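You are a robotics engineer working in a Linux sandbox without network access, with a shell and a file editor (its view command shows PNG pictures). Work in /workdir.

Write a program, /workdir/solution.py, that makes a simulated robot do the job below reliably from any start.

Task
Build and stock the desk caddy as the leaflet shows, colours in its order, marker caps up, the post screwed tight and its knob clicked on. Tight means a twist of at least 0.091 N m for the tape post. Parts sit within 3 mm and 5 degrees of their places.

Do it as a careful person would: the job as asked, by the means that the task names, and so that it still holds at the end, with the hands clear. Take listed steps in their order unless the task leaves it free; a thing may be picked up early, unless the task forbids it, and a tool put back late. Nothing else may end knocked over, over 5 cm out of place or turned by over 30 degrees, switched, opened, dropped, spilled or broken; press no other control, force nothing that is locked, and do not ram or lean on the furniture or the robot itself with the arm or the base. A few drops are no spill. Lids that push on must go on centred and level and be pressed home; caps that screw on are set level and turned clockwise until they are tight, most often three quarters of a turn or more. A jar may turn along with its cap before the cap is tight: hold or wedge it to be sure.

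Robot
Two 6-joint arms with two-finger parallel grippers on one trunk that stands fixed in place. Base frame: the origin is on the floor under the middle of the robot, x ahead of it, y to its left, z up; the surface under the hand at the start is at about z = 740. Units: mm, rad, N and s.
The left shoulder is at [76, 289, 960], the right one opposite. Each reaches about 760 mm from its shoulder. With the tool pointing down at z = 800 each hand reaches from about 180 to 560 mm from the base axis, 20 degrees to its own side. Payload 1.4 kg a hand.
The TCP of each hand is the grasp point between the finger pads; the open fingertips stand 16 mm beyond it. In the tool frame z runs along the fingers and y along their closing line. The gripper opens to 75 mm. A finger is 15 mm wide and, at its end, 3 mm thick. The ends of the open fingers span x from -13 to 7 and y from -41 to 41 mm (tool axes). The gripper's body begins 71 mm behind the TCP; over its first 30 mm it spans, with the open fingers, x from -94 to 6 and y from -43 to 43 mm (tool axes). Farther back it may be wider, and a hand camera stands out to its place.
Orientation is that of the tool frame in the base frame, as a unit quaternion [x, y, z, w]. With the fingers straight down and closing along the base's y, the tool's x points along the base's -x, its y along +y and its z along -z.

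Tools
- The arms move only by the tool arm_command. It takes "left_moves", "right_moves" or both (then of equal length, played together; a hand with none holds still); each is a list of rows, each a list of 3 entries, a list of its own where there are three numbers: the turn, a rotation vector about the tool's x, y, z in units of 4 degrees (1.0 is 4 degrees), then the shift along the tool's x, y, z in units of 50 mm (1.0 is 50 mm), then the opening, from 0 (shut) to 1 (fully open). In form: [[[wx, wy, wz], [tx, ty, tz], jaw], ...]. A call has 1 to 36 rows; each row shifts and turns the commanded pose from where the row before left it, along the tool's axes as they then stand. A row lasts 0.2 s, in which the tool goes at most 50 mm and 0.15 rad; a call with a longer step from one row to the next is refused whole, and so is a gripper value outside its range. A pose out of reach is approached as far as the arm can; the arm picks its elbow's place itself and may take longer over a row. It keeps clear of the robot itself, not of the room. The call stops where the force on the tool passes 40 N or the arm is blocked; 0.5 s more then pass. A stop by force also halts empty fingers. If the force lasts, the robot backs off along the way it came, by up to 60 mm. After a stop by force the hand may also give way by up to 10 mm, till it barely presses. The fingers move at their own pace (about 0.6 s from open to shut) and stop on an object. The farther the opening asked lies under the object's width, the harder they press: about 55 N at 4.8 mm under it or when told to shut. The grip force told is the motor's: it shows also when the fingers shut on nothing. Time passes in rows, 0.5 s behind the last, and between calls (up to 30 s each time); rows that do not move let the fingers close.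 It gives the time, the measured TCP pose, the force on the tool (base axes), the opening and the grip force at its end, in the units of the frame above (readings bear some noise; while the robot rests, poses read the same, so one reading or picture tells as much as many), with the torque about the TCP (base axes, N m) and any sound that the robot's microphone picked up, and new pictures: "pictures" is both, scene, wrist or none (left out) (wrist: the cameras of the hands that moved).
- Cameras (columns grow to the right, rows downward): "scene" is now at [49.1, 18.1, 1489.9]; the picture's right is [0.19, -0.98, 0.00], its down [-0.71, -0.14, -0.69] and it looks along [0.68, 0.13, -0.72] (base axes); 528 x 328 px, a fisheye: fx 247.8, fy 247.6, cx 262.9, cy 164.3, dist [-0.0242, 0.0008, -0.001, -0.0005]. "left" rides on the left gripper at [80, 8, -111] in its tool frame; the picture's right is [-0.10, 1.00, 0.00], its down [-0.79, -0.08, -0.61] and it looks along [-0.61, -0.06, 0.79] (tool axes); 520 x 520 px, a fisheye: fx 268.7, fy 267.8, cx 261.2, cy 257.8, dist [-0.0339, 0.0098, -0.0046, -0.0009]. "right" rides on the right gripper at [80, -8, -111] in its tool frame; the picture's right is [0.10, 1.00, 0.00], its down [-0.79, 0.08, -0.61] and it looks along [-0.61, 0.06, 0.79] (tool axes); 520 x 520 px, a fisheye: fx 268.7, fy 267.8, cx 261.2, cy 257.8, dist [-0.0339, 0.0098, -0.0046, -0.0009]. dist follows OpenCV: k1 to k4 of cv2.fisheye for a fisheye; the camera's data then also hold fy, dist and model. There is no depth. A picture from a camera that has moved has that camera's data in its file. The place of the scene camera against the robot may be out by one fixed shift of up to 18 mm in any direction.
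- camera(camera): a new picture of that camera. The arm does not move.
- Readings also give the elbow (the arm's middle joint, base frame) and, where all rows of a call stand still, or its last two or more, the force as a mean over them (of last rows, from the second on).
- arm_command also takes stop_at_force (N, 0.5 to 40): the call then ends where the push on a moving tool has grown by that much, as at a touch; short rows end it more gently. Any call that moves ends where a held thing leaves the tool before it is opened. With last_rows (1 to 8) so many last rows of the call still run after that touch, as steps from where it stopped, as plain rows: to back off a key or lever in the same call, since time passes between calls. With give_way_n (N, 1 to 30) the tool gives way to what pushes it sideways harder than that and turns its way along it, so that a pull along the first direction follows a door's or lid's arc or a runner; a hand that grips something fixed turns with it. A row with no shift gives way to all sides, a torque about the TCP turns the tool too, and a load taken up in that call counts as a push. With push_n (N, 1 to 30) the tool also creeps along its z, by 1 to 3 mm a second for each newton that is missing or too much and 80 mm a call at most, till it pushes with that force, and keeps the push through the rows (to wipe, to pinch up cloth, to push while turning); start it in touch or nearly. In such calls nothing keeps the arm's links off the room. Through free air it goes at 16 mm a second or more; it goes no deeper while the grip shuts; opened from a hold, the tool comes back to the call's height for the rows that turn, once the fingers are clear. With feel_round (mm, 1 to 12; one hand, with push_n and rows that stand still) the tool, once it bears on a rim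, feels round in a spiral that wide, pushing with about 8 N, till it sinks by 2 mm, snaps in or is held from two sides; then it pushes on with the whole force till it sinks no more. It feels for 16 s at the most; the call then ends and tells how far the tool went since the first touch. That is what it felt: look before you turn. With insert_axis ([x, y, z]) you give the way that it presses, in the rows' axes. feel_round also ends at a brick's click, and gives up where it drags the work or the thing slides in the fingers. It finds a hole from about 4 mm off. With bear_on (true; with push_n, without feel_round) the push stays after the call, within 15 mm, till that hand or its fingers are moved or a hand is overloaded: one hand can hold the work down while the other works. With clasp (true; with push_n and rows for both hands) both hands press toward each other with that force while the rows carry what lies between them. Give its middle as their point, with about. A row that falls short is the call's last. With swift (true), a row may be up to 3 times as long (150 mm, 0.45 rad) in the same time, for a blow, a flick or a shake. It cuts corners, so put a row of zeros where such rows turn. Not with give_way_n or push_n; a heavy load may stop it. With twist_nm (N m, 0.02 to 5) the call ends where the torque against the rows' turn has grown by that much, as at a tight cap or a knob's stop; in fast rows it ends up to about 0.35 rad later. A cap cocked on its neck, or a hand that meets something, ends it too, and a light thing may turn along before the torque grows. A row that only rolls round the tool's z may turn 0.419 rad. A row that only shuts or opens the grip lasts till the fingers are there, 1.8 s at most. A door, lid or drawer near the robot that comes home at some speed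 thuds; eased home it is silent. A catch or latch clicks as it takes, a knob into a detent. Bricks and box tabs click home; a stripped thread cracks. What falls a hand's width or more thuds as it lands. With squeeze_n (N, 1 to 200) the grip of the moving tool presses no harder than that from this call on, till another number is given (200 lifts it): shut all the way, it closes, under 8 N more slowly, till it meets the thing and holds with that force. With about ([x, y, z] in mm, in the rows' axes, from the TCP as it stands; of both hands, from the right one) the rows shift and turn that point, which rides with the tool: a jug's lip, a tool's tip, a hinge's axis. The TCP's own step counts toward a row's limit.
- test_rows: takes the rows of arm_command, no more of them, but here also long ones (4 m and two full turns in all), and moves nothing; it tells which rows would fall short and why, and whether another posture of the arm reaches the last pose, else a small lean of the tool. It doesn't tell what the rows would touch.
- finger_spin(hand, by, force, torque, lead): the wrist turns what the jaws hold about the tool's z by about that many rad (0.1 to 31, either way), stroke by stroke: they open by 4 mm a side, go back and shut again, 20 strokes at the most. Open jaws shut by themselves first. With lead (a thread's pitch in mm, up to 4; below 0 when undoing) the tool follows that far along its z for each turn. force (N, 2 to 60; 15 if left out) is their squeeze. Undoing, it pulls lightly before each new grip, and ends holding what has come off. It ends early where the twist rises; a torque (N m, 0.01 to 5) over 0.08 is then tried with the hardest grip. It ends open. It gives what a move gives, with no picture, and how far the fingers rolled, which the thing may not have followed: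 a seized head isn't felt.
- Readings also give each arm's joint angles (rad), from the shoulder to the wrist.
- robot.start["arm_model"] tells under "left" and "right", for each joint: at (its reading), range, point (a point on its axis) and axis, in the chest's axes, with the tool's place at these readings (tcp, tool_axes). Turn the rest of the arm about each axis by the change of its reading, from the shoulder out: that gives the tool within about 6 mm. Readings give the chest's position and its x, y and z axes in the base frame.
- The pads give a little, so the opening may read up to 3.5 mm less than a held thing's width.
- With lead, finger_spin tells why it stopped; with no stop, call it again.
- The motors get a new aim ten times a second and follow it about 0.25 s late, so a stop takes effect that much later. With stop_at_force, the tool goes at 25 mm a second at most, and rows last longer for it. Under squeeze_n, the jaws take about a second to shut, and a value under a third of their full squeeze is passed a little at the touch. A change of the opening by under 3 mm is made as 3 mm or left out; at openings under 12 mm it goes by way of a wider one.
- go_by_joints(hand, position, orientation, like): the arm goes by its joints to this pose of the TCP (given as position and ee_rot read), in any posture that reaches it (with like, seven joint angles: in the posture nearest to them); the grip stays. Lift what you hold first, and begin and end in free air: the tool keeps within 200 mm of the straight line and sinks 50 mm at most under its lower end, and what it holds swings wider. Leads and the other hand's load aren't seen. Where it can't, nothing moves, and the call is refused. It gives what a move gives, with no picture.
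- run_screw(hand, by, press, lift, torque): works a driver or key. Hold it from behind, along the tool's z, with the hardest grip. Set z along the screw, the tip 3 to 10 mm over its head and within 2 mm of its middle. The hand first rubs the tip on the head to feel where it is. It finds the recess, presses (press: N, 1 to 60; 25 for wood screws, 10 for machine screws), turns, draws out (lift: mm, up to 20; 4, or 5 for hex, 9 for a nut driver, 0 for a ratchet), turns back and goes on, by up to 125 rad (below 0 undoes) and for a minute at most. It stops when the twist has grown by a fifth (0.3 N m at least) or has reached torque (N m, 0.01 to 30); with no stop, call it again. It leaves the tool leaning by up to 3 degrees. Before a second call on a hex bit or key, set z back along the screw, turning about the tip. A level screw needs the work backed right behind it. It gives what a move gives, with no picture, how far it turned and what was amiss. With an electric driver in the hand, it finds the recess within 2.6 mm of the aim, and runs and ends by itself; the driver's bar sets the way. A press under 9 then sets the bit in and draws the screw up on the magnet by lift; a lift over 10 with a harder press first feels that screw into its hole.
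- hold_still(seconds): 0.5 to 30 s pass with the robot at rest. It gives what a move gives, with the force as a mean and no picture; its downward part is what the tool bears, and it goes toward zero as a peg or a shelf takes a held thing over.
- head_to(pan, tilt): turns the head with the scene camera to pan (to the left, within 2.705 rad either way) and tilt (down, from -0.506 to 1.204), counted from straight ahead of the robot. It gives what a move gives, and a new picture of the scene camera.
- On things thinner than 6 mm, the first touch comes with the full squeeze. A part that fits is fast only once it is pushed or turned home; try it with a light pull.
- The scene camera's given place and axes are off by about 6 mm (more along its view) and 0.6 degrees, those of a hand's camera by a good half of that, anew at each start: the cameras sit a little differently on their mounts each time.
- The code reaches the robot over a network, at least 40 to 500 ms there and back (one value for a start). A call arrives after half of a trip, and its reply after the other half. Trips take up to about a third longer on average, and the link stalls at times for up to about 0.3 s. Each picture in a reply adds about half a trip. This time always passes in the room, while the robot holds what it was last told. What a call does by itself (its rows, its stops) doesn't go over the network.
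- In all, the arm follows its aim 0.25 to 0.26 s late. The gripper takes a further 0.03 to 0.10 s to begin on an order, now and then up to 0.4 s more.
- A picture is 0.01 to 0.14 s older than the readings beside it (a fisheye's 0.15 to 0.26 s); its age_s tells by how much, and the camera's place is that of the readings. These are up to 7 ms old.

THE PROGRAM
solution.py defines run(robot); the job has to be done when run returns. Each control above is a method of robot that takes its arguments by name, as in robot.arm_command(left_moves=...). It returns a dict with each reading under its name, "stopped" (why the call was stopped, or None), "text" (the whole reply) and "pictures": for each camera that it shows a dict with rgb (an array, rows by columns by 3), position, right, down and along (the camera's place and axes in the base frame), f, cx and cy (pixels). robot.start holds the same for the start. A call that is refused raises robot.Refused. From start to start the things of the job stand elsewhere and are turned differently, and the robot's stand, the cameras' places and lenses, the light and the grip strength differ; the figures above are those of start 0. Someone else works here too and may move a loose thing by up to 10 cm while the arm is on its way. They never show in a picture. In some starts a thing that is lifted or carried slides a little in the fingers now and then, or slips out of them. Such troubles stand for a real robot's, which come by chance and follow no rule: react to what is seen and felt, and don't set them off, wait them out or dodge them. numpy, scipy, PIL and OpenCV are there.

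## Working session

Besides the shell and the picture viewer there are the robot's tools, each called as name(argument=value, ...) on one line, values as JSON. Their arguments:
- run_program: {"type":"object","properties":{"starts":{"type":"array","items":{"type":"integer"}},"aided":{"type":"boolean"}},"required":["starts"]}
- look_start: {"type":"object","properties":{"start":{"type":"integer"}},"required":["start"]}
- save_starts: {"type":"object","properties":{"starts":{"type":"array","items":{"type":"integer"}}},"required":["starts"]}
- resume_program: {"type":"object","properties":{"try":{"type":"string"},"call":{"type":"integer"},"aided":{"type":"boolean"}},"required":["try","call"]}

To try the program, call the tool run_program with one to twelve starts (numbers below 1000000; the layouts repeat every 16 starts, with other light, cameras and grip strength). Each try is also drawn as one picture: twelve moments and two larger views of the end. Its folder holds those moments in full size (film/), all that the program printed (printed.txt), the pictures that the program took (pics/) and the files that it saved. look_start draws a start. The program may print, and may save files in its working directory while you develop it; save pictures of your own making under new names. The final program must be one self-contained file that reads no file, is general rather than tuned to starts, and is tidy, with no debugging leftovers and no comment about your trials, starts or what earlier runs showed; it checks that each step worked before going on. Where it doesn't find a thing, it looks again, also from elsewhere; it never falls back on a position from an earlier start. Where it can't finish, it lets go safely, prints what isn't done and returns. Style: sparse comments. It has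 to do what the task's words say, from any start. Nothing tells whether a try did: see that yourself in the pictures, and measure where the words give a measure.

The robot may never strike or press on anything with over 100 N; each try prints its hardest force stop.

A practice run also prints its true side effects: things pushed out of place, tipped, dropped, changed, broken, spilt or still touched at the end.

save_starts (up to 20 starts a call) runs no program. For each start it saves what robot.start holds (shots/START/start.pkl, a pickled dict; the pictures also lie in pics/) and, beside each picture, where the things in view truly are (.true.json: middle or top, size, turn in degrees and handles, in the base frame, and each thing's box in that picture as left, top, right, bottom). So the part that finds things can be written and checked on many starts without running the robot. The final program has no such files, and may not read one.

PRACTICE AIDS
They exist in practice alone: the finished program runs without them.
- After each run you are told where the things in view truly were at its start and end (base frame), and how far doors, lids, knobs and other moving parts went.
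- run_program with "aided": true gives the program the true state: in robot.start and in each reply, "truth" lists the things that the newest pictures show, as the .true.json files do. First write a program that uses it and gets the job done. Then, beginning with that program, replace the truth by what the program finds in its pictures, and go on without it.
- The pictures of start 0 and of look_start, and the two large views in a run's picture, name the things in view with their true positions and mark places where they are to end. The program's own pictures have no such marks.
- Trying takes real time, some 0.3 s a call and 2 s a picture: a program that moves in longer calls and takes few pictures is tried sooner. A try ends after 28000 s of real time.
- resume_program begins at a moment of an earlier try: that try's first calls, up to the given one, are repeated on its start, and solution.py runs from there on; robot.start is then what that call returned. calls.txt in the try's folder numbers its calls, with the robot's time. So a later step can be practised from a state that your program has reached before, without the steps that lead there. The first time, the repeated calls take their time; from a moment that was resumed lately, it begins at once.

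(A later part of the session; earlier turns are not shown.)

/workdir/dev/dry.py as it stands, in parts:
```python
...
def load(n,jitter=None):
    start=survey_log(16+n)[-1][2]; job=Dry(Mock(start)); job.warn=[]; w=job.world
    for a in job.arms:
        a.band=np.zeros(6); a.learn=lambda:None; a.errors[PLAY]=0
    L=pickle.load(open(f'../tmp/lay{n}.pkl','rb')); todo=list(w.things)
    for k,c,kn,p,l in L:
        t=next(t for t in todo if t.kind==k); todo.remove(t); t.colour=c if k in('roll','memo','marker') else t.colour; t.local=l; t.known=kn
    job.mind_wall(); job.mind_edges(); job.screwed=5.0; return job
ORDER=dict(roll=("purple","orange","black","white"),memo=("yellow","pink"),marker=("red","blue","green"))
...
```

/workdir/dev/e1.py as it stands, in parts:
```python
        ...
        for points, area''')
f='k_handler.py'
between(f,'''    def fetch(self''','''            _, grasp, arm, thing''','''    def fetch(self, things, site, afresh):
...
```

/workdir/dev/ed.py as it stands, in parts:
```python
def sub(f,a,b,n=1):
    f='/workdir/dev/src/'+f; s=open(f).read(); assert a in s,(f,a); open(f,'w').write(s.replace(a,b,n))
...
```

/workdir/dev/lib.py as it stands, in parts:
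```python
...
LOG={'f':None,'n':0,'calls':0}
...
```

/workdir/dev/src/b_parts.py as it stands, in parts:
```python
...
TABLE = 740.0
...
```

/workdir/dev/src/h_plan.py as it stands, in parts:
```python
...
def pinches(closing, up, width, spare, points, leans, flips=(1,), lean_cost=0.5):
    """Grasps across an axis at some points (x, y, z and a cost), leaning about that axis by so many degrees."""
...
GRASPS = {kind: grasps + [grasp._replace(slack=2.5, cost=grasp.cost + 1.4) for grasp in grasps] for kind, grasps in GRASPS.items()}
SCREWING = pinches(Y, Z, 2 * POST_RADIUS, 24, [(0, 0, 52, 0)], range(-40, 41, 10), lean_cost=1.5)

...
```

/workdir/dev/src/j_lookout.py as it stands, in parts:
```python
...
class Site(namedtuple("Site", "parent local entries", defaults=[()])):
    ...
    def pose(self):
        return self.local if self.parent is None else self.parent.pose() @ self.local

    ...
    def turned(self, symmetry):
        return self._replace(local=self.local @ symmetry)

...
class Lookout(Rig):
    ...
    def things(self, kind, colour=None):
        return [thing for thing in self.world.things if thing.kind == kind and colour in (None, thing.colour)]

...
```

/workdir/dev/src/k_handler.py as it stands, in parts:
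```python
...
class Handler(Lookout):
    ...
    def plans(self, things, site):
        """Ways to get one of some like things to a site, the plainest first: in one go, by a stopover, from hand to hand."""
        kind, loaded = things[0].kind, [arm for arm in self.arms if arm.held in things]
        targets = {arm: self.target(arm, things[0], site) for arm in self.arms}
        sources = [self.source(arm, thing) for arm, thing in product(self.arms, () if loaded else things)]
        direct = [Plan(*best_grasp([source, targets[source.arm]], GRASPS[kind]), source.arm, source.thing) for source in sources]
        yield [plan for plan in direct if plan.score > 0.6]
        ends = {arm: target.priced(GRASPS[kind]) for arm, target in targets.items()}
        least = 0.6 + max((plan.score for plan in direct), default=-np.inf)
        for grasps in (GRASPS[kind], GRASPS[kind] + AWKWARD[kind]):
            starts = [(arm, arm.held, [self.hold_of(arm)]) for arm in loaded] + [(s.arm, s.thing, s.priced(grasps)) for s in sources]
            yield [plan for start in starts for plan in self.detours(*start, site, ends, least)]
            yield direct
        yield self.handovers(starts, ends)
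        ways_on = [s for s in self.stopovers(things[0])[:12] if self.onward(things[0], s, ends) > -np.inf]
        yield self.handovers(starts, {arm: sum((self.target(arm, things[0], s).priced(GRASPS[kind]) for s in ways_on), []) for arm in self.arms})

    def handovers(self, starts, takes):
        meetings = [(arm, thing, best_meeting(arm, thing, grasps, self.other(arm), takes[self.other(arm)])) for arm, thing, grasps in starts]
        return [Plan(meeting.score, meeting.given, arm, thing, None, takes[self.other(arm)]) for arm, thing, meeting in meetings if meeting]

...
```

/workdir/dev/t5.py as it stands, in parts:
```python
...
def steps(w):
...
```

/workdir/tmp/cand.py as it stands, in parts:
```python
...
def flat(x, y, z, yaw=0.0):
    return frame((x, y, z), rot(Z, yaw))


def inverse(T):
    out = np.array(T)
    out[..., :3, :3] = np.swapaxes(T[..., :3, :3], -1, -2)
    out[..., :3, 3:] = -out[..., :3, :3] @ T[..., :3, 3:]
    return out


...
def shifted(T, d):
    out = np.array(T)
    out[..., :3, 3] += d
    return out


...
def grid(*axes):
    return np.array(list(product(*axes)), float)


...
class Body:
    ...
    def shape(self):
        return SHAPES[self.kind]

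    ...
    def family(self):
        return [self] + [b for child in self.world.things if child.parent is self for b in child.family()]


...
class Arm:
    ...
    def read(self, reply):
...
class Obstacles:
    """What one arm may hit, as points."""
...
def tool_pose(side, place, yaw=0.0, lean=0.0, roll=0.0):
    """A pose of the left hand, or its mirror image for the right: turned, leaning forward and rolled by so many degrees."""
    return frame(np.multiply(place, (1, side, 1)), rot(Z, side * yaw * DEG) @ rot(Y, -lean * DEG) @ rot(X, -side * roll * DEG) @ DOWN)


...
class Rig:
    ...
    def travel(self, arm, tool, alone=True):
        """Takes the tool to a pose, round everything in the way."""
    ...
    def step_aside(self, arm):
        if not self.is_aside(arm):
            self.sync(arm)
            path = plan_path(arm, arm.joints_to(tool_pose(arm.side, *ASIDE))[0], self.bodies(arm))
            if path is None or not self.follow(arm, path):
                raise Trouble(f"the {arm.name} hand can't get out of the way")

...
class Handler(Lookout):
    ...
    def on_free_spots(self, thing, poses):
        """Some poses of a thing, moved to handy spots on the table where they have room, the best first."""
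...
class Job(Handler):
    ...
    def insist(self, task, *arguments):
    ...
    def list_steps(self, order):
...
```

```bash
cd /workdir; cat dev/src/i_rig.py; cat dev/dry.py; ls runs/058_start436 | head -30
```

```text
# ---------------------------------------------------------------- the robot

HEAD_TILT = 1.05


def tool_pose(side, place, yaw=0.0, lean=0.0, roll=0.0):
    """A pose of the left hand, or its mirror image for the right: turned, leaning forward and rolled by so many degrees."""
    return frame(np.multiply(place, (1, side, 1)), rot(Z, side * yaw * DEG) @ rot(Y, -lean * DEG) @ rot(X, -side * roll * DEG) @ DOWN)


ASIDE, SHOWING = ((190, 500, 1010), 50), ((370, 90, 1010), 0, 20)


class Rig:
    """Moves the arms and takes pictures, keeping the estimate up to date."""

    def __init__(self, robot):
        self.robot, self.world = robot, World()
        self.arms = [Arm(self.world, name, robot.start) for name in ("left", "right")]
        self.head, self.sounds, self.errand, self.attempt = None, "", None, 0

    def call(self, tool, **arguments):
        reply = getattr(self.robot, tool)(**arguments)
        odd(tool, reply); record(self, tool, reply)  #D
        self.sounds += str(reply.get("heard")) * ("heard" in reply)
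        for arm in self.arms:
            arm.read(reply)
        if reply["stopped"]:
            for arm in self.arms:
                if arm.name + "_moves" in arguments:
                    self.lose_command(arm)
        for arm in self.arms:
            if arm.held and (arm.width < arm.grasp.width / 2 - 1 or "left the tool" in str(reply["stopped"]) and arm.name + "_moves" in arguments):
                thing, arm.held = arm.held, None
                thing.parent, thing.local, thing.known = None, shifted(thing.pose(), (TABLE - thing.lowest()) * Z), False
                raise Trouble(f"the {thing} has slipped out of the hand")
        return reply

    def lose_command(self, arm):
        """After a stop the robot goes on from about where the hand is."""
        arm.command = linkage(arm.side, arm.q)[0]

    def other(self, arm):
        return self.arms[arm is self.arms[0]]

    def look(self, arm=None):
        """Takes in a picture of a hand's camera, or of the head's."""
        if arm:
            reply = self.call("arm_command", **{arm.name + "_moves": arm.rows([arm.command])}, pictures="wrist")
            picture = Picture(reply["pictures"][arm.name], arm.camera)
        else:
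            data = (self.robot.camera(camera="scene") if self.head else self.call("head_to", pan=0, tilt=HEAD_TILT))["pictures"]["scene"]
            self.head = self.head or Body(self.world, "camera", None, None, camera_pose(data), loose(11, 11, 0.6, 0.6))
            picture = Picture(data, self.head)
        snap(self, picture)  #D
        self.world.look(picture)
        show(self, picture)  #D
        return picture

    def sync(self, arm):
        """Makes the commanded pose exactly known again; the hand has to be in free air."""
        here = linkage(arm.side, np.clip(arm.q + arm.trim, JOINT_LOW + 0.01, JOINT_HIGH - 0.01))[0]
        with suppress(self.robot.Refused):
            self.call("go_by_joints", hand=arm.name, position=here[:3, 3].tolist(), orientation=Rotation.from_matrix(here[:3, :3]).as_quat().tolist())
            arm.command, arm.push = here, np.zeros(6)

    def play(self, arm, rows, **options):
        """Runs rows; False if the robot has stopped them."""
        for i in range(0, len(rows), 36):
            if self.call("arm_command", **{arm.name + "_moves": rows[i:i + 36]}, **options)["stopped"]:
                return False
        return True

    def follow(self, arm, qs, free=True, newtons=0.0):
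        """Takes the joints through a series of angles, one row each."""
        done = self.play(arm, arm.rows(arm.lead(qs, newtons)) + arm.rows([arm.command]))
        if done and free and np.abs(arm.aim - arm.q).max() > 0.06:
            note("SHORT", (arm.aim - arm.q) * 1000)  #D
            self.lose_command(arm)
            arm.berth += 4
            return False
        if done and free:
            arm.learn()
        return done

    def trace(self, arm, tools, free=True, newtons=0.0):
        return self.follow(arm, arm.joints_to(np.array(tools))[0], free, newtons)

    def line(self, arm, tool, stride=12.0, free=True):
        """Moves the tool straight to a pose, slowing down at the end."""
        start = arm.pose()
        step = twist(inverse(start) @ tool)
        length = max(norm(step[:3]), 250 * norm(step[3:]), 0.1)
        left = np.r_[np.arange(9, length, stride)[::-1], 5, 2.5, 1, 0]
        return self.trace(arm, [blend(tool, start, t) for t in left[left < length] / length], free)

    def settle(self, arm, tool):
        for tolerance in (1.5, 2, 3, 6):
            if not self.line(arm, tool, 8):
                break
            note("   settle", arm.pose()[:3, 3] - tool[:3, 3])  #D
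            if norm(arm.pose()[:3, 3] - tool[:3, 3]) < tolerance:
                return
        raise Trouble(f"the {arm.name} hand has met something")

    def bodies(self, arm):
        """The convex bodies that go with a hand as it moves."""
        load = carried(arm.held, arm.held.local) if arm.held else []
        return hand_solids(arm.width if arm.held else max(arm.width, arm.jaw)) + load

    def travel(self, arm, tool, alone=True):
        """Takes the tool to a pose, round everything in the way."""
        if alone:
            self.step_aside(self.other(arm))
        self.errand = arm, tool
        self.sync(arm)
        goal = arm.joints_to(tool)[0]
        path = plan_path(arm, goal, self.bodies(arm))
        if path is None:
            raise Trouble(f"no free way for the {arm.name} hand")
        ending = goal + np.outer((0.45, 0.2, 0.07, 0), np.r_[[arm.angles()], path][-2] - goal)
        if not self.follow(arm, np.r_[path[:-1], ending]):
            raise Trouble(f"the {arm.name} hand was stopped on its way")

    def note_mishap(self):
        if self.errand:
            self.errand[0].mishaps.append(self.errand[1])
        self.errand = None

    def forget_mishaps(self):
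        self.errand = None
        for arm in self.arms:
            arm.mishaps.clear()

    def is_aside(self, arm):
        return norm(arm.pose()[:3, 3] - tool_pose(arm.side, *ASIDE)[:3, 3]) < 40

    def step_aside(self, arm):
        if not self.is_aside(arm):
            self.sync(arm)
            path = plan_path(arm, arm.joints_to(tool_pose(arm.side, *ASIDE))[0], self.bodies(arm))
            if path is None or not self.follow(arm, path):
                raise Trouble(f"the {arm.name} hand can't get out of the way")

    def set_jaw(self, arm, opening, squeeze=200):
        arm.jaw = float(opening)
        self.play(arm, arm.rows([arm.command] * (5 if squeeze < 200 else 2)), squeeze_n=squeeze)

    def relax(self, arm):
        """Takes the command back to where the hand is, so that it presses on nothing."""
        arm.push = np.zeros(6)
        self.play(arm, arm.rows([linkage(arm.side, arm.q + arm.trim)[0]]))
from lib import *
import lib,traceback
lib.record=lambda *a:None
class Mock:
    class Refused(Exception): pass
    def __init__(s,start):
        s.start=start; s.T={n:read_pose(start,n) for n in('left','right')}; s.w={'left':75.,'right':75.}; s.grip=10; s.rows=0; s.calls=0; s.hits=[]
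    def reply(s):
        r={'stopped':None,'heard':'snap'}; s.calls+=1
        for n in s.T:
            r[n+'_position']=s.T[n][:3,3]; r[n+'_ee_rot']=Rotation.from_matrix(s.T[n][:3,:3]).as_quat(); r[n+'_gripper_width']=s.w[n]
            r[n+'_force']=r[n+'_wrist_torque']=(0,0,0.6); r[n+'_grip_force']=0
        return r
    def go_by_joints(s,hand,position,orientation):
        s.T[hand]=frame(position,Rotation.from_quat(orientation).as_matrix()); return s.reply()
    def arm_command(s,**k):
        for n in s.T:
            for w,t,j in k.get(n+'_moves',[]):
                s.T[n]=s.T[n]@frame(np.array(t)*50,rot(np.array(w)*4*DEG,1.0)); s.w[n]=j*75 if j else s.grip; s.rows+=1
        return s.reply()
class Dry(Job):
    def look(s,arm=None): pass
    def sight(s,*a,**k): pass
    def check_seat(s,*a): pass
    def watch_load(s,*a): pass
    def shut_on(s,arm,thing,grasp): s.robot.grip=grasp.width-1; super().shut_on(arm,thing,grasp)
    def follow(s,arm,qs,free=True,newtons=0):
        e=ease(arm,arm.true_pose(np.array(qs)))[0].min()
        if e<-0.16: note('UNREACH',e,traceback.extract_stack()[-3].name); s.warn.append('U%.2f'%e)
        return super().follow(arm,qs,free,0)
def load(n,jitter=None):
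    start=survey_log(16+n)[-1][2]; job=Dry(Mock(start)); job.warn=[]; w=job.world
    for a in job.arms:
        a.band=np.zeros(6); a.learn=lambda:None; a.errors[PLAY]=0
    L=pickle.load(open(f'../tmp/lay{n}.pkl','rb')); todo=list(w.things)
    for k,c,kn,p,l in L:
        t=next(t for t in todo if t.kind==k); todo.remove(t); t.colour=c if k in('roll','memo','marker') else t.colour; t.local=l; t.known=kn
    job.mind_wall(); job.mind_edges(); job.screwed=5.0; return job
ORDER=dict(roll=("purple","orange","black","white"),memo=("yellow","pink"),marker=("red","blue","green"))
lib.checkpoint=lambda *a:None
def run(n,verbose=False,shake=None):
    job=load(n); out=[]; t0=time.time(); LOG['f']=sys.stdout if verbose else None
    if shake: shake(job)
    plan=job.plan
    def logged(*a,**k):
        p=plan(*a,**k); out.append('%s%s%.1f/%d%s'%(p.thing.kind[:2],p.arm.name[0].upper(),p.score,np.degrees(np.arccos(-p.grasp.tool[2,2])),'*'*bool(p.stopover)+'H'*bool(p.takes))); return p
    job.plan=logged
    for arm in job.arms: job.step_aside(arm)
    job.steps=job.list_steps(ORDER)
    for i,step in enumerate(job.steps):
        try:
            job.take_step(i)
        except Trouble as e:
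            out.append('!!%s!!'%str(e).replace('no hand can bring the','NO').replace("can't be had the right way",'LOOP')); t=next(t for t in job.things(step.kind,step.colour) if t not in job.placed.values())
            for a in job.arms:
                a.held=None; a.command=job.robot.T[a.name]=tool_pose(a.side,*ASIDE); a.read(job.robot.reply())
            t.put(job.base,step.site.local,np.zeros(6)); job.placed[i]=t
    try: job.check_caddy(); job.stand_clear()
    except Trouble as e: out.append('!!end %s'%e)
    print(n,'%.0fs'%(time.time()-t0),*[o for i,o in enumerate(out) if ('a' in sys.argv or o[0] in '!a' or '*' in o or float(o[3:].split('/')[0])<1.05) and '-3' not in o],*job.warn,flush=True)
if __name__=='__main__':
    os.chdir('/workdir/dev')
    for n in sys.argv[1:]:
        if n.isdigit(): run(int(n),'v' in sys.argv)
calls.txt
ck_0033.pkl
film
film.png
learn.pkl
log.txt
ov
pics
printed.txt
solution.py
stiff.pkl
```

```bash
cd /workdir/dev; cat > hold1.py <<'EOT'
from dry import *
def trial(n,kind,seed,verbose=False):
    job=load(n); rng=np.random.default_rng(seed); out=[]; t0=time.time(); LOG['f']=sys.stdout if verbose else None
    plan=job.plan
    def logged(*a,**k):
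        p=plan(*a,**k); out.append('%s%.1f/%d%s'%(p.arm.name[0].upper(),p.score,np.degrees(np.arccos(-p.grasp.tool[2,2])),'*'*bool(p.stopover)+'H'*bool(p.takes))); return p
    job.plan=logged; job.second_look=lambda arm: job.travel(arm, tool_pose(arm.side,*SHOWING)); job.tell_ends=lambda *a:None; job.keep_track=lambda:None
    for arm in job.arms: job.step_aside(arm)
    job.steps=job.list_steps(ORDER)
    i=next(i for i,s in enumerate(job.steps) if s.kind==kind)
    for k in range(i):
        s=job.steps[k]; t=next(t for t in job.things(s.kind,s.colour) if t not in job.placed.values())
        t.put(job.base,s.site.local,np.zeros(6)); job.placed[k]=t
    s=job.steps[i]; thing=next(t for t in job.things(s.kind,s.colour) if t not in job.placed.values())
    arm=job.arms[rng.integers(2)]; G=GRASPS[kind]; g=G[rng.integers(len(G))]
    job.travel(arm,tool_pose(arm.side,*SHOWING))
    local=shifted(turned(inverse(g.tool),rng.normal()*10*DEG*Y,PAD),rng.normal(size=3)*(3,0,3))
    thing.put(arm,local,np.zeros(6)); arm.held,arm.grasp,arm.jaw=thing,g,0; job.robot.grip=job.robot.w[arm.name]=arm.width=g.width-1
    job.recover=lambda:None
    def note_mishap(): out.append('T')
    job.note_mishap=note_mishap
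    try: job.insist(job.take_step,i); res='ok'
    except Trouble as e: res='FAIL %s'%e
    print(n,kind,seed,arm.name,g.tool[:3,3].round(),'%.0fs'%(time.time()-t0),res,*out,flush=True)
if __name__=='__main__':
    kind=sys.argv[1]
    for n in map(int,sys.argv[2].split(',')):
        for seed in range(*map(int,sys.argv[3].split(','))): trial(n,kind,seed,'v' in sys.argv)
EOT
(timeout 560 python hold1.py "long wall" 4,3 0,14 > ../tmp/h1.txt 2>&1 &) ; timeout 560 python hold1.py "long wall" 7,11,0 0,10 > ../tmp/h2.txt 2>&1; sleep 5; cat ../tmp/h1.txt ../tmp/h2.txt
```

```text
4 long wall 0 right [-3.  0. 50.] 1s ok
4 long wall 1 left [-42.   0.  49.] 4s ok L1.5/31H
7 long wall 0 right [-3.  0. 50.] 1s ok
7 long wall 1 left [-42.   0.  49.] 1s ok
Traceback (most recent call last):
  File "/workdir/dev/hold1.py", line 28, in <module>
    for seed in range(*map(int,sys.argv[3].split(','))): trial(n,kind,seed,'v' in sys.argv)
                                                         ~~~~~^^^^^^^^^^^^^^^^^^^^^^^^^^^^^
  File "/workdir/dev/hold1.py", line 22, in trial
    try: job.insist(job.take_step,i); res='ok'
         ~~~~~~~~~~^^^^^^^^^^^^^^^^^
  File "/workdir/dev/src/l_job.py", line 46, in insist
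    return task(*arguments)
  File "/workdir/dev/src/l_job.py", line 78, in take_step
    self.find_again(thing, [step.site] * (thing in things))
    ~~~~~~~~~~~~~~~^^^^^^^^^^^^^^^^^^^^^^^^^^^^^^^^^^^^^^^^
  File "/workdir/dev/src/j_lookout.py", line 231, in find_again
    search = Search(self.world, pictures)
  File "/workdir/dev/src/g_search.py", line 15, in __init__
    outlines = world.outlines(picture, world.present())
  File "/workdir/dev/src/e_world.py", line 185, in outlines
    outlines = [Outline(body, picture) for body in bodies]
                ~~~~~~~^^^^^^^^^^^^^^^
  File "/workdir/dev/src/e_world.py", line 72, in __init__
    eye = apply(inverse(pose), picture.eye)
                               ^^^^^^^^^^^
AttributeError: 'NoneType' object has no attribute 'eye'
```

```bash
cd /workdir/dev; python - <<'EOT'
s=open('hold1.py').read()
s=s.replace("    job.recover=lambda:None\n","""    job.recover=lambda:None
    def find_again(t,sites=()):
        raise SystemError('LAID DOWN')
    job.find_again=find_again
""").replace("    except Trouble as e: res='FAIL %s'%e\n","    except Trouble as e: res='FAIL %s'%e\n    except SystemError as e: res='FAIL %s'%e\n")
open('hold1.py','w').write(s)
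EOT
(timeout 560 python hold1.py "long wall" 4,3 0,14 > ../tmp/h1.txt 2>&1 &) ; timeout 560 python hold1.py "long wall" 7,11,0 0,10 > ../tmp/h2.txt 2>&1; sleep 20; cat ../tmp/h1.txt ../tmp/h2.txt
```

```text
4 long wall 0 right [-3.  0. 50.] 1s ok
4 long wall 1 left [-42.   0.  49.] 4s ok L1.5/31H
4 long wall 2 right [11.  0. 49.] 51s FAIL LAID DOWN T T T T T T T T
4 long wall 3 right [-11.   0.  48.] 68s FAIL no hand can bring the long wall T T T T T T T T T T T T T
4 long wall 4 right [49.  0. 51.] 71s FAIL no hand can bring the long wall T T T T T T T T T T T T T
4 long wall 5 right [18.  0. 50.] 5s ok R2.2/16* L1.7/10
4 long wall 6 left [-38.   0.  51.] 67s FAIL no hand can bring the long wall T T T T T T T T T T T T T
4 long wall 7 right [-5.  0. 51.] 5s ok R2.2/12* L1.7/10
4 long wall 8 right [20.  0. 49.] 6s ok R1.6/58H
4 long wall 9 left [30.  0. 51.] 67s FAIL no hand can bring the long wall T T T T T T T T T T T T T
4 long wall 10 right [51.  0. 51.] 0s ok
4 long wall 11 left [-4.  0. 50.] 5s ok L2.4/6* L1.7/10
4 long wall 12 right [10.  0. 48.] 74s FAIL no hand can bring the long wall T T T T T T T T T T T T T
4 long wall 13 right [29.  0. 51.] 40s FAIL LAID DOWN T T T T T T T T
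3 long wall 0 right [-3.  0. 50.] 4s ok R-0.1/31* R0.4/50
3 long wall 1 left [-42.   0.  49.] 2s ok L0.9/31H
3 long wall 2 right [11.  0. 49.] 58s FAIL no hand can bring the long wall T T T T T T T T T T T T T
e), picture.eye)
                               ^^^^^^^^^^^
AttributeError: 'NoneType' object has no attribute 'eye'
7 long wall 0 right [-3.  0. 50.] 1s ok
7 long wall 1 left [-42.   0.  49.] 1s ok
7 long wall 2 right [11.  0. 49.] 40s FAIL LAID DOWN T T T T T T T T
7 long wall 3 right [-11.   0.  48.] 43s FAIL LAID DOWN T T T T T T T T
7 long wall 4 right [49.  0. 51.] 41s FAIL LAID DOWN T T T T T T T T
7 long wall 5 right [18.  0. 50.] 3s ok R1.2/16* R0.7/50
7 long wall 6 left [-38.   0.  51.] 45s FAIL LAID DOWN T T T T T T T T
7 long wall 7 right [-5.  0. 51.] 3s ok R1.2/12* R0.7/50
7 long wall 8 right [20.  0. 49.] 43s ok R-1.2/58H T
7 long wall 9 left [30.  0. 51.] 40s FAIL LAID DOWN T T T T T T T T
11 long wall 0 right [-3.  0. 50.] 3s ok R0.3/31H
11 long wall 1 left [-42.   0.  49.] 1s ok
11 long wall 2 right [11.  0. 49.] 71s FAIL no hand can bring the long wall T T T T T T T T T T T T T
11 long wall 3 right [-11.   0.  48.] 60s FAIL no hand can bring the long wall T T T T T T T T T T T T T
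11 long wall 4 right [49.  0. 51.] 66s FAIL no hand can bring the long wall T T T T T T T T T T T T T
11 long wall 5 right [18.  0. 50.] 2s ok R1.4/16* R0.8/50
11 long wall 6 left [-38.   0.  51.] 65s FAIL no hand can bring the long wall T T T T T T T T T T T T T
11 long wall 7 right [-5.  0. 51.] 4s ok R1.4/12* R0.8/50
11 long wall 8 right [20.  0. 49.] 13s ok R1.0/58H
```

```bash
cd /workdir/dev; pkill -f hold1.py; cat > hold2.py <<'EOT'
from dry import *
for n in range(16):
    job=load(n); thing=job.things('long wall')[0]
    others = Obstacles(job.arms[0], thing.family(), other_arm=False).points
    others = cKDTree(others[others[:, 2] < TABLE + 100, :2])
    spots = np.clip(grid(np.arange(270, 520, 15), np.arange(-440, 441, 20)), *job.table)
    room = others.query(spots)[0]
    P=list(job.on_free_spots(thing,SPINS[::3]@flat(0,0,TABLE,0)))
    print(n,job.table[0].round(),job.table[1].round(),'radius',round(thing.shape.radius),'max room',room.max().round(),'poses',len(P),'rack',job.things('long rack')[0].pose()[:2,3].round(),'base',job.base.pose()[:2,3].round())
EOT
python hold2.py; sed -n 1,60p src/g_search.py; grep -n "USUAL_RESTS" -A8 src/b_parts.py src/g_search.py | head -60
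```

```text
0 [ 266. -458.] [635. 338.] radius 98 max room 109.0 poses 16 rack [290. -35.] base [426. -29.]
1 [ 303. -412.] [719. 415.] radius 98 max room 128.0 poses 10 rack [314. -22.] base [476.  -1.]
2 [ 198. -511.] [605. 308.] radius 98 max room 72.0 poses 0 rack [ 268. -152.] base [ 415. -140.]
3 [ 341. -371.] [727. 460.] radius 98 max room 72.0 poses 0 rack [364.  51.] base [537.  80.]
4 [ 283. -352.] [712. 375.] radius 98 max room 81.0 poses 0 rack [326.  48.] base [474.  18.]
5 [ 249. -407.] [701. 399.] radius 98 max room 82.0 poses 2 rack [350.  99.] base [503.  42.]
6 [ 298. -291.] [666. 449.] radius 98 max room 68.0 poses 0 rack [320. 134.] base [494.  93.]
7 [ 305. -473.] [707. 324.] radius 98 max room 107.0 poses 4 rack [380.  47.] base [537. -75.]
8 [ 228. -385.] [676. 336.] radius 98 max room 67.0 poses 0 rack [240.  25.] base [428. -31.]
9 [ 249. -338.] [681. 402.] radius 98 max room 80.0 poses 2 rack [347.  86.] base [511. 111.]
10 [ 206. -346.] [619. 405.] radius 98 max room 66.0 poses 0 rack [294.  88.] base [443.  46.]
11 [ 309. -439.] [714. 330.] radius 98 max room 70.0 poses 0 rack [377.  12.] base [531. -20.]
12 [ 262. -303.] [675. 474.] radius 98 max room 79.0 poses 0 rack [328. 158.] base [477. 123.]
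13 [ 293. -399.] [676. 393.] radius 98 max room 72.0 poses 0 rack [339.   4.] base [479. -26.]
14 [ 259. -323.] [673. 401.] radius 98 max room 100.0 poses 6 rack [320.  72.] base [467.  94.]
15 [ 220. -337.] [610. 373.] radius 98 max room 114.0 poses 8 rack [266. 164.] base [425.  73.]
# ---------------------------------------------------------------- finding things

WORK_AREA, FARTHEST, CONVINCING = ((130, -640), (800, 640)), 730.0, 0.15
UPRIGHT_BONUS = {"roll": 0.9, "memo": 0.9}
END_FOR_END = {"long wall": flat(0, 0, 0, np.pi), "post": frame((POST_FOOT + POST_LENGTH) * Z, rot(X, np.pi))}
ON_TABLE, ASLANT = loose(8, 0.15, 0.1, 5), loose(5, 2, 2, 3)


class Search:
    """Finds things and tells them apart in a set of pictures of an unchanged room."""

    def __init__(self, world, pictures):
        self.world, self.pictures, self.rng = world, pictures, world.rng
        for picture in pictures:
            outlines = world.outlines(picture, world.present())
            if outlines:
                root = adjoint(frame(picture.eye)) * loose(4, 4, 0.5, 0.5)
                picture.aim(inverse(motion(climb([(picture, outlines)], root @ root.T, self.rng)[0])) @ picture.pose)

    @staticmethod
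    def unclaimed(picture, blockers, height):
        """The pixels that are not covered by known things that reach over a height."""
        mask = np.zeros(picture.rgb.shape[:2], np.uint8)
        for _, solid, pose, _ in blockers:
            P = apply(pose, solid.points)
            if P[:, 2].max() > height and ((P - picture.eye) @ picture.pose[:3, 2]).min() > 0:
                cv2.fillConvexPoly(mask, cv2.convexHull(picture.project(P).round().astype(np.int32)), 1)
        return cv2.dilate(mask, np.ones((3, 3))) == 0

    def guesses(self, thing, picture, rest, turns, area):
        """The most promising poses of a resting thing with all that it carries, by its colours and upper edges."""
        floor = apply(rest, thing.shape.points)[:, 2].min()
        free = self.unclaimed(picture, self.world.blockers(picture, thing.family()), floor + 3)
        parts = [(body, rest @ inverse(thing.pose()) @ body.pose()) for body in thing.family()]
        spots = [(body.colour, apply(T, s[:, 0]), s[:, 1] @ T[:3, :3].T) for body, T in parts
                 for s in [self.rng.permutation(body.shape.spots)[:24 // len(parts) + 3]]]
        edges = self.rng.permutation(np.concatenate([apply(T, body.shape.upper_edges(T[2, :3])) for body, T in parts]))[:48]
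        hue = picture.chances(tuple(c for body, _ in parts for c in np.atleast_1d(body.colour).tolist())) * free
        places = grid(*(np.arange(a, b, thing.shape.step) for a, b in zip(*area)), [0])
        places = places[np.minimum(*(norm(places - shoulder(side) * (1, 1, 0)) for side in (1, -1))) < FARTHEST]
        uv = picture.project(places + apply(rest, thing.shape.centre)[2] * Z)
        places = places[picture.covers(uv) & (cv2.dilate(cv2.blur(hue, (5, 5)), np.ones((21, 21)))[picture.index(uv)] > 0.15)]
        scores = np.zeros((len(turns), len(places)))
        for score, R in zip(scores, spin(2, turns)):
            seen, total = 0, 0
            for colour, points, normals in spots:
                P = places[:, None] + points @ R.T
                facing = ((picture.eye - P) * (normals @ R.T)).sum(-1) > 0.25 * norm(picture.eye - P)
                uv = picture.project(P)
                use = facing & picture.covers(uv) & free[picture.index(uv)]
                score += (picture.likeness(colour, uv) * use).sum(1)
                seen, total = seen + use.sum(1), total + facing.sum(1)
            score /= 0.7 * seen + 0.3 * total + 1
            score[score < 0.1] = 0
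            uv, on = (picture.project(places[score > 0, None] + edges[:, i] @ R.T) for i in (0, 1))
            use = picture.covers(uv) & free[picture.index(uv)]
            ridge = (picture.ridge_at(uv, (on - uv)[..., ::-1] * (-1, 1)) * use).sum(1) / (0.6 * use.sum(1) + 0.4 * len(edges))
            score[score > 0] = (score[score > 0] + 0.3) * (ridge + 0.04)
        enough = max(0.05, 0.3 * scores.max(initial=0))
        for _ in range(8):
src/b_parts.py:166:USUAL_RESTS = {
src/b_parts.py-167-    "leaflet": [(frame((0, 0, TABLE)), np.arange(-30, 31, 5) * DEG)],
src/b_parts.py-168-    "post": [resting("post", X, 2 * np.pi), resting("post", Z, 0)], "knob": [resting("knob", Z, 0)], "roll": [resting("roll", Z, 0)],
src/b_parts.py-169-    **{kind: [resting(kind, Z, 2 * np.pi)] for kind in ("base", "long rack")},
src/b_parts.py-170-    **{kind: [resting(kind, Z, np.pi)] for kind in ("cross rack", "marker rack", "plate", "memo")},
src/b_parts.py-171-}
src/b_parts.py-172-OTHER_RESTS = {
src/b_parts.py-173-    "long wall": [resting("long wall", Y, 2 * np.pi), resting("long wall", Z, np.pi)],
src/b_parts.py-174-    "cross wall": [resting("cross wall", Y, 2 * np.pi), resting("cross wall", Z, np.pi)],
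--
src/g_search.py:128:        poses = self.candidates(things[0], USUAL_RESTS[things[0].kind], WORK_AREA, 4 + 3 * len(things))
src/g_search.py-129-        rated = [(self.support(things[0], pose), pose, ON_TABLE) for pose in poses]
src/g_search.py-130-        things[0].known = False
src/g_search.py-131-        self.assign(things, rated)
src/g_search.py-132-
src/g_search.py-133-    def revise(self, thing):
src/g_search.py-134-        """Moves a resting thing to a pose nearby that explains the pictures better: long edges alone also fit where it is not."""
src/g_search.py-135-        here = thing.centre()[:2]
src/g_search.py:136:        poses = self.candidates(thing, USUAL_RESTS[thing.kind], (here - 80, here + 80), 5)
src/g_search.py-137-        values = [self.support(thing, pose) for pose in poses]
src/g_search.py-138-        note("revise", thing, self.support(thing, thing.pose()) * 100, np.array(values) * 100, np.array([norm(pose[:2, 3] - thing.pose()[:2, 3]) for pose in poses]))  #D
src/g_search.py-139-        if max(values, default=0) > 1.15 * self.support(thing, thing.pose()):
src/g_search.py-140-            thing.put(None, self.merit(thing, poses[np.argmax(values)], self.pictures, [loose(3, 0, 0, 2)])[2], ON_TABLE)
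src/g_search.py-141-
src/g_search.py-142-    def unexplained(self, picture):
src/g_search.py-143-        """A picture without the edges of the known things."""
src/g_search.py-144-        mask, picture = np.ones(picture.rgb.shape[:2], np.uint8), copy(picture)
--
src/g_search.py:165:        thing.known, rests = True, USUAL_RESTS.get(thing.kind, []) + OTHER_RESTS.get(thing.kind, [])
src/g_search.py-166-        rated = [(self.support(thing, pose), pose, ASLANT) for pose in poses]
src/g_search.py-167-        on_table = [self.merit(thing, pose, self.pictures, [loose(3, 0, 0, 2)])[2] for pose in self.candidates(thing, rests, area, 5)]
src/g_search.py-168-        rated += [(self.support(thing, pose), pose, ON_TABLE) for pose in on_table]
src/g_search.py-169-        if thing.kind in GRASPS:
src/g_search.py-170-            raised = [pose for height, part in self.ledges(thing, area)
src/g_search.py-171-                      for pose in self.candidates(thing, [(shifted(rest, height * Z), turns) for rest, turns in rests], part, 3)]
src/g_search.py-172-            for pose in on_table + raised + near_poses:
src/g_search.py-173-                pose = self.merit(thing, pose, self.pictures, np.outer((1, 0.7, 0.4, 0.15), loose(6, 6, 7, 4)))[2]
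```

```bash
cd /workdir/dev; sed -n 42,66p src/h_plan.py; cat ed.py; cat dry16.sh
```

```text
LEANS, ALL_ROUND, SQUARE = [*range(-50, 51, 10), -45, 45], [*range(-180, 180, 10), -135, -45, 45, 135], (0, 0, 0)
GRASPS = {
    "long wall": pinches(Y, Z, 5, 20, [(x, 0, WALL_TOP - 13, abs(x) / 60) for x in (-38, -6, 3, 15, 30, 50)], LEANS, (1, -1)),
    "cross wall": pinches(Y, Z, 5, 18, [(0, 0, 55, 0), (-13, 0, 54, 0.3), (13, 0, 54, 0.3)], LEANS),
    "plate": pinches(Y, Z, 55.4, 20, [(x, 0, 16, abs(x) / 50) for x in (-30, -15, 0, 15, 30)], LEANS, lean_cost=0.8),
    "memo": pinches(Y, Z, 41.6, 24, [(0, 0, 71, 0)], LEANS) + pinches(X, Z, 20.7, 24, [(0, 0, 71, 0.2), (0, 0, 76, 0.6)], LEANS),
    "post": pinches(Y, Z, 2 * POST_RADIUS, 24, [(0, 0, z, 0) for z in (24, 38, 52)], ALL_ROUND, lean_cost=0.2),
    "knob": pinches(Y, Z, 2 * KNOB_RADIUS, 24, [(0, 0, 11, 0), (0, 0, 12, 0.1), (0, 0, 13.5, 0.3)], LEANS),
    "roll": pinches(Y, Z, 42, 24, [(0, 0, 11.5, 0), (0, 0, 13.5, 0.2)], LEANS),
    "marker": pinches(Y, Z, 2 * MARKER_RADIUS, 20, [(0, 0, 108, 0), (0, 0, 92, 0.3), (0, 0, 78, 0.6)], LEANS),
}
AWKWARD = {
    "long wall": by_the_edges(WALL_TOP, (-38, -8, 15, 40)),
    "cross wall": by_the_edges(65.8, (-12, 0, 12)),
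    "plate": awkward(GRASPS["plate"], [(0, 75, (roll, 0, yaw)) for yaw in (0, 12, 24) for roll in (0, 7, -7)[:2 + bool(yaw)]])
    + awkward(pinches(Y, Z, 55.4, 0, [(x, 0, z, 0) for x, z in ((-30, 5), (0, 5), (30, 5), (-35, 11), (35, 11))], ALL_ROUND), [(0, 75, SQUARE)]),
    "memo": [grasp for axis, width in ((Y, 41.6), (X, 20.7)) for grasp in awkward(
        pinches(axis, Z, width, 0, [(0, 0, z, 0) for z in (20, 45, 68)], ALL_ROUND), [(back, width + 20, SQUARE) for back in (0, 4)])],
    "post": awkward(GRASPS["post"], [(5, 41, SQUARE), (0, 52, 15 * X), (5, 48, 15 * X), (4, 60, 30 * X)]),
    "knob": awkward(pinches(Y, Z, 2 * KNOB_RADIUS, 0, [(0, 0, z, 0) for z in (7, 12)], ALL_ROUND), [(0, 55, SQUARE), (4, 49, SQUARE), (4, 49, 7 * Z)]),
    "roll": awkward(pinches(Y, Z, 42, 0, [(0, 0, z, 0) for z in (8, 12.5)], ALL_ROUND), [(0, 60, SQUARE), (4, 53, SQUARE), (4, 53, 7 * Z)]),
    "marker": awkward(pinches(Y, Z, 2 * MARKER_RADIUS, 0, [(0, 0, z, 0) for z in (45, 70, 98)], ALL_ROUND), [(back, 30, SQUARE) for back in (4, 6.5)]),
}
def sub(f,a,b,n=1):
    f='/workdir/dev/src/'+f; s=open(f).read(); assert a in s,(f,a); open(f,'w').write(s.replace(a,b,n))
def between(f,a,b,new):
    f='/workdir/dev/src/'+f; s=open(f).read(); i=s.index(a); j=len(s) if b is None else s.index(b,i+1); open(f,'w').write(s[:i]+new+s[j:])
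export OMP_NUM_THREADS=1; cd /workdir/dev; (timeout 570 python dry.py $1 0 1 2 3 4 5 6 15 > ../tmp/o1 2>&1 &  timeout 570 python dry.py $1 7 8 9 10 11 12 13 14 > ../tmp/o2 2>&1; wait); cat ../tmp/o1 ../tmp/o2 | cut -c1-400
```

```bash
cd /workdir/dev; grep -n "SLOTS\b.*=\|SLOTS,.*=\|WALL_TOP.*=" src/b_parts.py | head; grep -n '"long wall"' -A3 src/b_parts.py | head -30; cp -r src old/src_058
cat > _e.py <<'EOT'
from ed import *
sub('h_plan.py','''SCREWING = pinches(''','''IN_PASSING = {"long wall": [grasp for end in (1, -1) for grasp in pinches(Y, Z, 5, 20, [(78 * end, 0, 22, 0)], (70 * end, 90 * end), (1, -1))]}
SCREWING = pinches(''')
sub('k_handler.py','''for s in ways_on), []) for arm in self.arms})
''','''for s in ways_on), []) for arm in self.arms})
        if loaded:
            yield self.handovers(starts, dict.fromkeys(self.arms, IN_PASSING.get(kind, [])))
''')
EOT
python _e.py; export OMP_NUM_THREADS=1; (timeout 560 python hold1.py "long wall" 4,3 2,14 > ../tmp/h1.txt 2>&1 &) ; timeout 560 python hold1.py "long wall" 11,7 2,10 > ../tmp/h2.txt 2>&1; sleep 10; cat ../tmp/h1.txt ../tmp/h2.txt
```

```text
5:WALL_TOP, SLOTS = 56.8, (-81.7, -52.6, -23.6, 81.7)
150:    "base": base_shape(), "long wall": long_wall_shape(), "cross wall": cross_wall_shape(), "plate": plate_shape(),
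151-    "post": post_shape(), "knob": knob_shape(), "roll": roll_shape(), "memo": memo_shape(), "marker": marker_shape(),
152-    "long rack": rack_shape(103, 38, 15.3, LONG_RACK, 94), "cross rack": rack_shape(48.2, 74.2, 15, CROSS_RACK, 39.5),
153-    "marker rack": rack_shape(69.5, 21.8, 34.3),
--
173:    "long wall": [resting("long wall", Y, 2 * np.pi), resting("long wall", Z, np.pi)],
174-    "cross wall": [resting("cross wall", Y, 2 * np.pi), resting("cross wall", Z, np.pi)],
175-    "plate": [resting("plate", -Z, np.pi), resting("plate", Y, 2 * np.pi)], "marker": [resting("marker", X, 2 * np.pi)],
176-    "knob": [resting("knob", X, 2 * np.pi), resting("knob", -Z, 0)],
4 long wall 2 right [11.  0. 49.] 22s ok R0.7/45H L-0.2/70H R1.0/70H
4 long wall 3 right [-11.   0.  48.] 9s ok R0.7/24H L0.7/90H
4 long wall 4 right [49.  0. 51.] 6s ok R0.6/8H L1.2/90H
4 long wall 5 right [18.  0. 50.] 4s ok R2.2/16* L1.7/10
4 long wall 6 left [-38.   0.  51.] 10s ok L0.7/17H R1.3/90H
4 long wall 7 right [-5.  0. 51.] 4s ok R2.2/12* L1.7/10
4 long wall 8 right [20.  0. 49.] 5s ok R1.6/58H
4 long wall 9 left [30.  0. 51.] 10s ok L0.5/2H R1.3/89H
4 long wall 10 right [51.  0. 51.] 0s ok
4 long wall 11 left [-4.  0. 50.] 3s ok L2.4/6* L1.7/10
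4 long wall 12 right [10.  0. 48.] 7s ok R0.4/60H L-0.6/70H
4 long wall 13 right [29.  0. 51.] 9s ok R1.0/40H L-0.6/70H
3 long wall 2 right [11.  0. 49.] 19s ok R0.1/45H L1.3/70H R0.8/9* R0.4/50
3 long wall 3 right [-11.   0.  48.] 17s ok R0.7/24H L2.0/90H R0.9/9* R0.4/50
3 long wall 4 right [49.  0. 51.] 4s ok R0.1/8* R0.4/50
3 long wall 5 right [18.  0. 50.] 5s ok R0.9/16* R0.4/50
3 long wall 6 left [-38.   0.  51.] 19s ok L0.7/17H R2.5/90H L0.9/10* R0.4/50
3 long wall 7 right [-5.  0. 51.] 7s ok R0.9/12* R0.4/50
3 long wall 8 right [20.  0. 49.] 13s ok R1.6/58H L1.0/44* R0.4/50
3 long wall 9 left [30.  0. 51.] 13s ok L0.8/2H R2.3/89H L0.8/0* R0.4/50
3 long wall 10 right [51.  0. 51.] 7s ok R0.7/17* R0.4/50
11 long wall 2 right [11.  0. 49.] 19s ok R0.9/45H L1.9/70H R1.2/0* R0.8/50
11 long wall 3 right [-11.   0.  48.] 16s ok R0.7/24H L2.3/90H R1.5/0* R0.8/50
11 long wall 4 right [49.  0. 51.] 6s ok R0.6/8H L0.2/90H
11 long wall 5 right [18.  0. 50.] 3s ok R1.4/16* R0.8/50
11 long wall 6 left [-38.   0.  51.] 11s ok L0.7/17H R0.5/90H
11 long wall 7 right [-5.  0. 51.] 4s ok R1.4/12* R0.8/50
11 long wall 8 right [20.  0. 49.] 12s ok R1.0/58H
11 long wall 9 left [30.  0. 51.] 13s ok L0.8/2H R2.4/89H L1.5/0* R0.8/50
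7 long wall 2 right [11.  0. 49.] 15s ok R0.7/45H L1.8/70H R1.1/9* R0.7/50
7 long wall 3 right [-11.   0.  48.] 10s ok R0.7/24H L-1.1/90H
7 long wall 4 right [49.  0. 51.] 9s ok R0.6/8H L0.7/90H
7 long wall 5 right [18.  0. 50.] 3s ok R1.2/16* R0.7/50
7 long wall 6 left [-38.   0.  51.] 9s ok L0.7/17H R-1.7/90H
7 long wall 7 right [-5.  0. 51.] 2s ok R1.2/12* R0.7/50
7 long wall 8 right [20.  0. 49.] 44s ok R-1.2/58H T
7 long wall 9 left [30.  0. 51.] 11s ok L0.8/2H R2.6/89H L1.2/10* R0.7/50
```

```bash
cd /workdir/dev; pkill -f hold1.py; export OMP_NUM_THREADS=1; (for k in "cross wall" plate marker; do timeout 185 python hold1.py "$k" 4,3,11 0,8; done > ../tmp/h1.txt 2>&1 &) ; for k in memo roll post knob; do timeout 140 python hold1.py "$k" 4,3,11 0,6; done > ../tmp/h2.txt 2>&1; sleep 10; cat ../tmp/h1.txt ../tmp/h2.txt | cut -c1-120
```

```text
4 cross wall 0 right [ 5.  0. 59.] 4s ok R1.2/51* L1.8/0
4 cross wall 1 left [-5.  0. 59.] 0s ok
4 cross wall 2 right [-11.   0.  61.] 3s ok R1.5/25* L1.8/0
4 cross wall 3 right [ 1.  0. 62.] 3s ok R1.3/35* L1.8/0
4 cross wall 4 right [16.  0. 60.] 3s ok R1.5/31* L1.8/0
4 cross wall 5 right [-8.  0. 58.] 115s FAIL LAID DOWN T T T T T T T T
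4 cross wall 6 left [-3.  0. 61.] 0s ok
4 cross wall 7 right [ 4.  0. 60.] 2s ok R1.3/37* L1.8/0
3 cross wall 0 right [ 5.  0. 59.] 2s ok R1.8/51* L1.6/29
3 cross wall 1 left [-5.  0. 59.] 1s ok
3 cross wall 2 right [-11.   0.  61.] 2s ok R1.9/25* L1.6/29
3 cross wall 3 right [ 1.  0. 62.] 2s ok R2.0/35* L1.6/29
3 cross wall 4 right [16.  0. 60.] 2s ok R2.0/31* L1.6/29
4 plate 0 right [-16.   0.  23.] 6s ok R2.2/8* R1.5/19
4 plate 1 left [-34.   0.  21.] 0s ok
4 plate 2 right [ 3.  0. 22.] 0s ok
4 plate 3 right [-35.   0.  21.] 0s ok
4 plate 4 right [30.  0. 23.] 0s ok
4 plate 5 right [10.  0. 20.] 0s ok
4 plate 6 left [-31.   0.  23.] 0s ok
4 plate 7 right [-17.   0.  23.] 0s ok
3 plate 0 right [-16.   0.  23.] 5s ok R1.0/8* R0.6/45
3 plate 1 left [-34.   0.  21.] 3s ok L-0.1/48* R0.6/45
3 plate 2 right [ 3.  0. 22.] 3s ok R0.0/35* R0.3/45
3 plate 3 right [-35.   0.  21.] 4s ok R0.9/19* R0.6/45
3 plate 4 right [30.  0. 23.] 5s ok R0.7/1* R0.6/45
3 plate 5 right [10.  0. 20.] 5s ok R0.9/36* R0.6/45
3 plate 6 left [-31.   0.  23.] 6s ok L-0.1/27* L0.1/19
3 plate 7 right [-17.   0.  23.] 3s ok R0.9/22* R0.6/45
11 plate 0 right [-16.   0.  23.] 2s ok R1.5/8* R1.1/40
11 plate 1 left [-34.   0.  21.] 0s ok
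11 plate 2 right [ 3.  0. 22.] 0s ok
11 plate 3 right [-35.   0.  21.] 3s ok R1.4/19* R1.1/40
11 plate 4 right [30.  0. 23.] 0s ok
11 plate 5 right [10.  0. 20.] 0s ok
11 plate 6 left [-31.   0.  23.] 0s ok
11 plate 7 right [-17.   0.  23.] 0s ok
4 marker 0 right [  5.   0. 112.] 1s ok
4 marker 1 left [ -5.   0. 112.] 0s ok
4 marker 2 right [ 2.  0. 99.] 0s ok
4 marker 3 right [  1.   0. 115.] 0s ok
4 marker 4 right [ 3.  0. 84.] 0s ok
4 marker 5 right [ 5.  0. 96.] 8s ok R0.4/63* R1.4/40
4 marker 6 left [ -3.   0. 114.] 0s ok
4 marker 7 right [  4.   0. 113.] 0s ok
3 marker 0 right [  5.   0. 112.] 4s ok R0.6/51* R0.8/50
3 marker 1 left [ -5.   0. 112.] 1s ok
3 marker 2 right [ 2.  0. 99.] 6s ok R0.5/25* R0.8/50
3 marker 3 right [  1.   0. 115.] 6s ok R0.6/35* R0.8/50
3 marker 4 right [ 3.  0. 84.] 8s ok R0.6/31* R0.8/50
4 memo 0 right [ 5.  0. 75.] 3s ok R2.1/51* L1.6/29
4 memo 1 left [-5.  0. 75.] 0s ok
4 memo 2 right [ 0. -2. 78.] 2s ok R2.1/25* L1.7/19
4 memo 3 right [ 1.  0. 78.] 0s ok
4 memo 4 right [ 0. -3. 82.] 2s ok R2.1/31* L1.7/19
4 memo 5 right [ 0. -5. 75.] 2s ok R1.8/63* L1.7/19
3 memo 0 right [ 5.  0. 75.] 1s ok R1.4/51* L1.1/50
3 memo 1 left [-5.  0. 75.] 1s ok L1.9/58* L1.4/29
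3 memo 2 right [ 0. -2. 78.] 1s ok R1.5/25* L1.2/40
3 memo 3 right [ 1.  0. 78.] 1s ok R1.4/35* L1.1/50
3 memo 4 right [ 0. -3. 82.] 1s ok R1.5/31* L1.2/40
3 memo 5 right [ 0. -5. 75.] 1s ok R1.3/63* L1.2/40
11 memo 0 right [ 5.  0. 75.] 1s ok R1.4/51* L1.1/29
11 memo 1 left [-5.  0. 75.] 0s ok
11 memo 2 right [ 0. -2. 78.] 1s ok R1.7/25* L1.4/29
11 memo 3 right [ 1.  0. 78.] 1s ok R1.4/35* L1.1/29
11 memo 4 right [ 0. -3. 82.] 2s ok R1.7/31* L1.4/29
11 memo 5 right [ 0. -5. 75.] 2s ok R1.4/63* L1.4/29
4 roll 0 right [ 2.  0. 18.] 7s ok R2.4/21* R1.6/19
4 roll 1 left [-5.  0. 16.] 0s ok
4 roll 2 right [-5.  0. 18.] 0s ok
4 roll 3 right [-1.  0. 18.] 7s ok R2.4/15* R1.6/19
4 post 0 right [ 4.  0. 19.] 16s ok R2.5/141H
4 post 1 left [-2.  0. 17.] 15s ok L2.5/168H
4 post 2 right [ 4.  0. 43.] 14s ok R2.5/45* R1.9/0
4 post 3 right [ 2.  0. 31.] 15s ok R1.8/45* R1.5/59
4 post 4 right [ 7.  0. 53.] 19s ok R2.1/81* R1.3/59
4 post 5 right [ 3.  0. 32.] 12s ok R2.1/163H
3 post 0 right [ 4.  0. 19.] 13s ok R2.5/141H
3 post 1 left [-2.  0. 17.] 9s ok L2.5/168H
3 post 2 right [ 4.  0. 43.] 1s ok
3 post 3 right [ 2.  0. 31.] 12s ok R2.0/45* L1.4/45
3 post 4 right [ 7.  0. 53.] 12s ok R2.0/81* L1.4/45
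```

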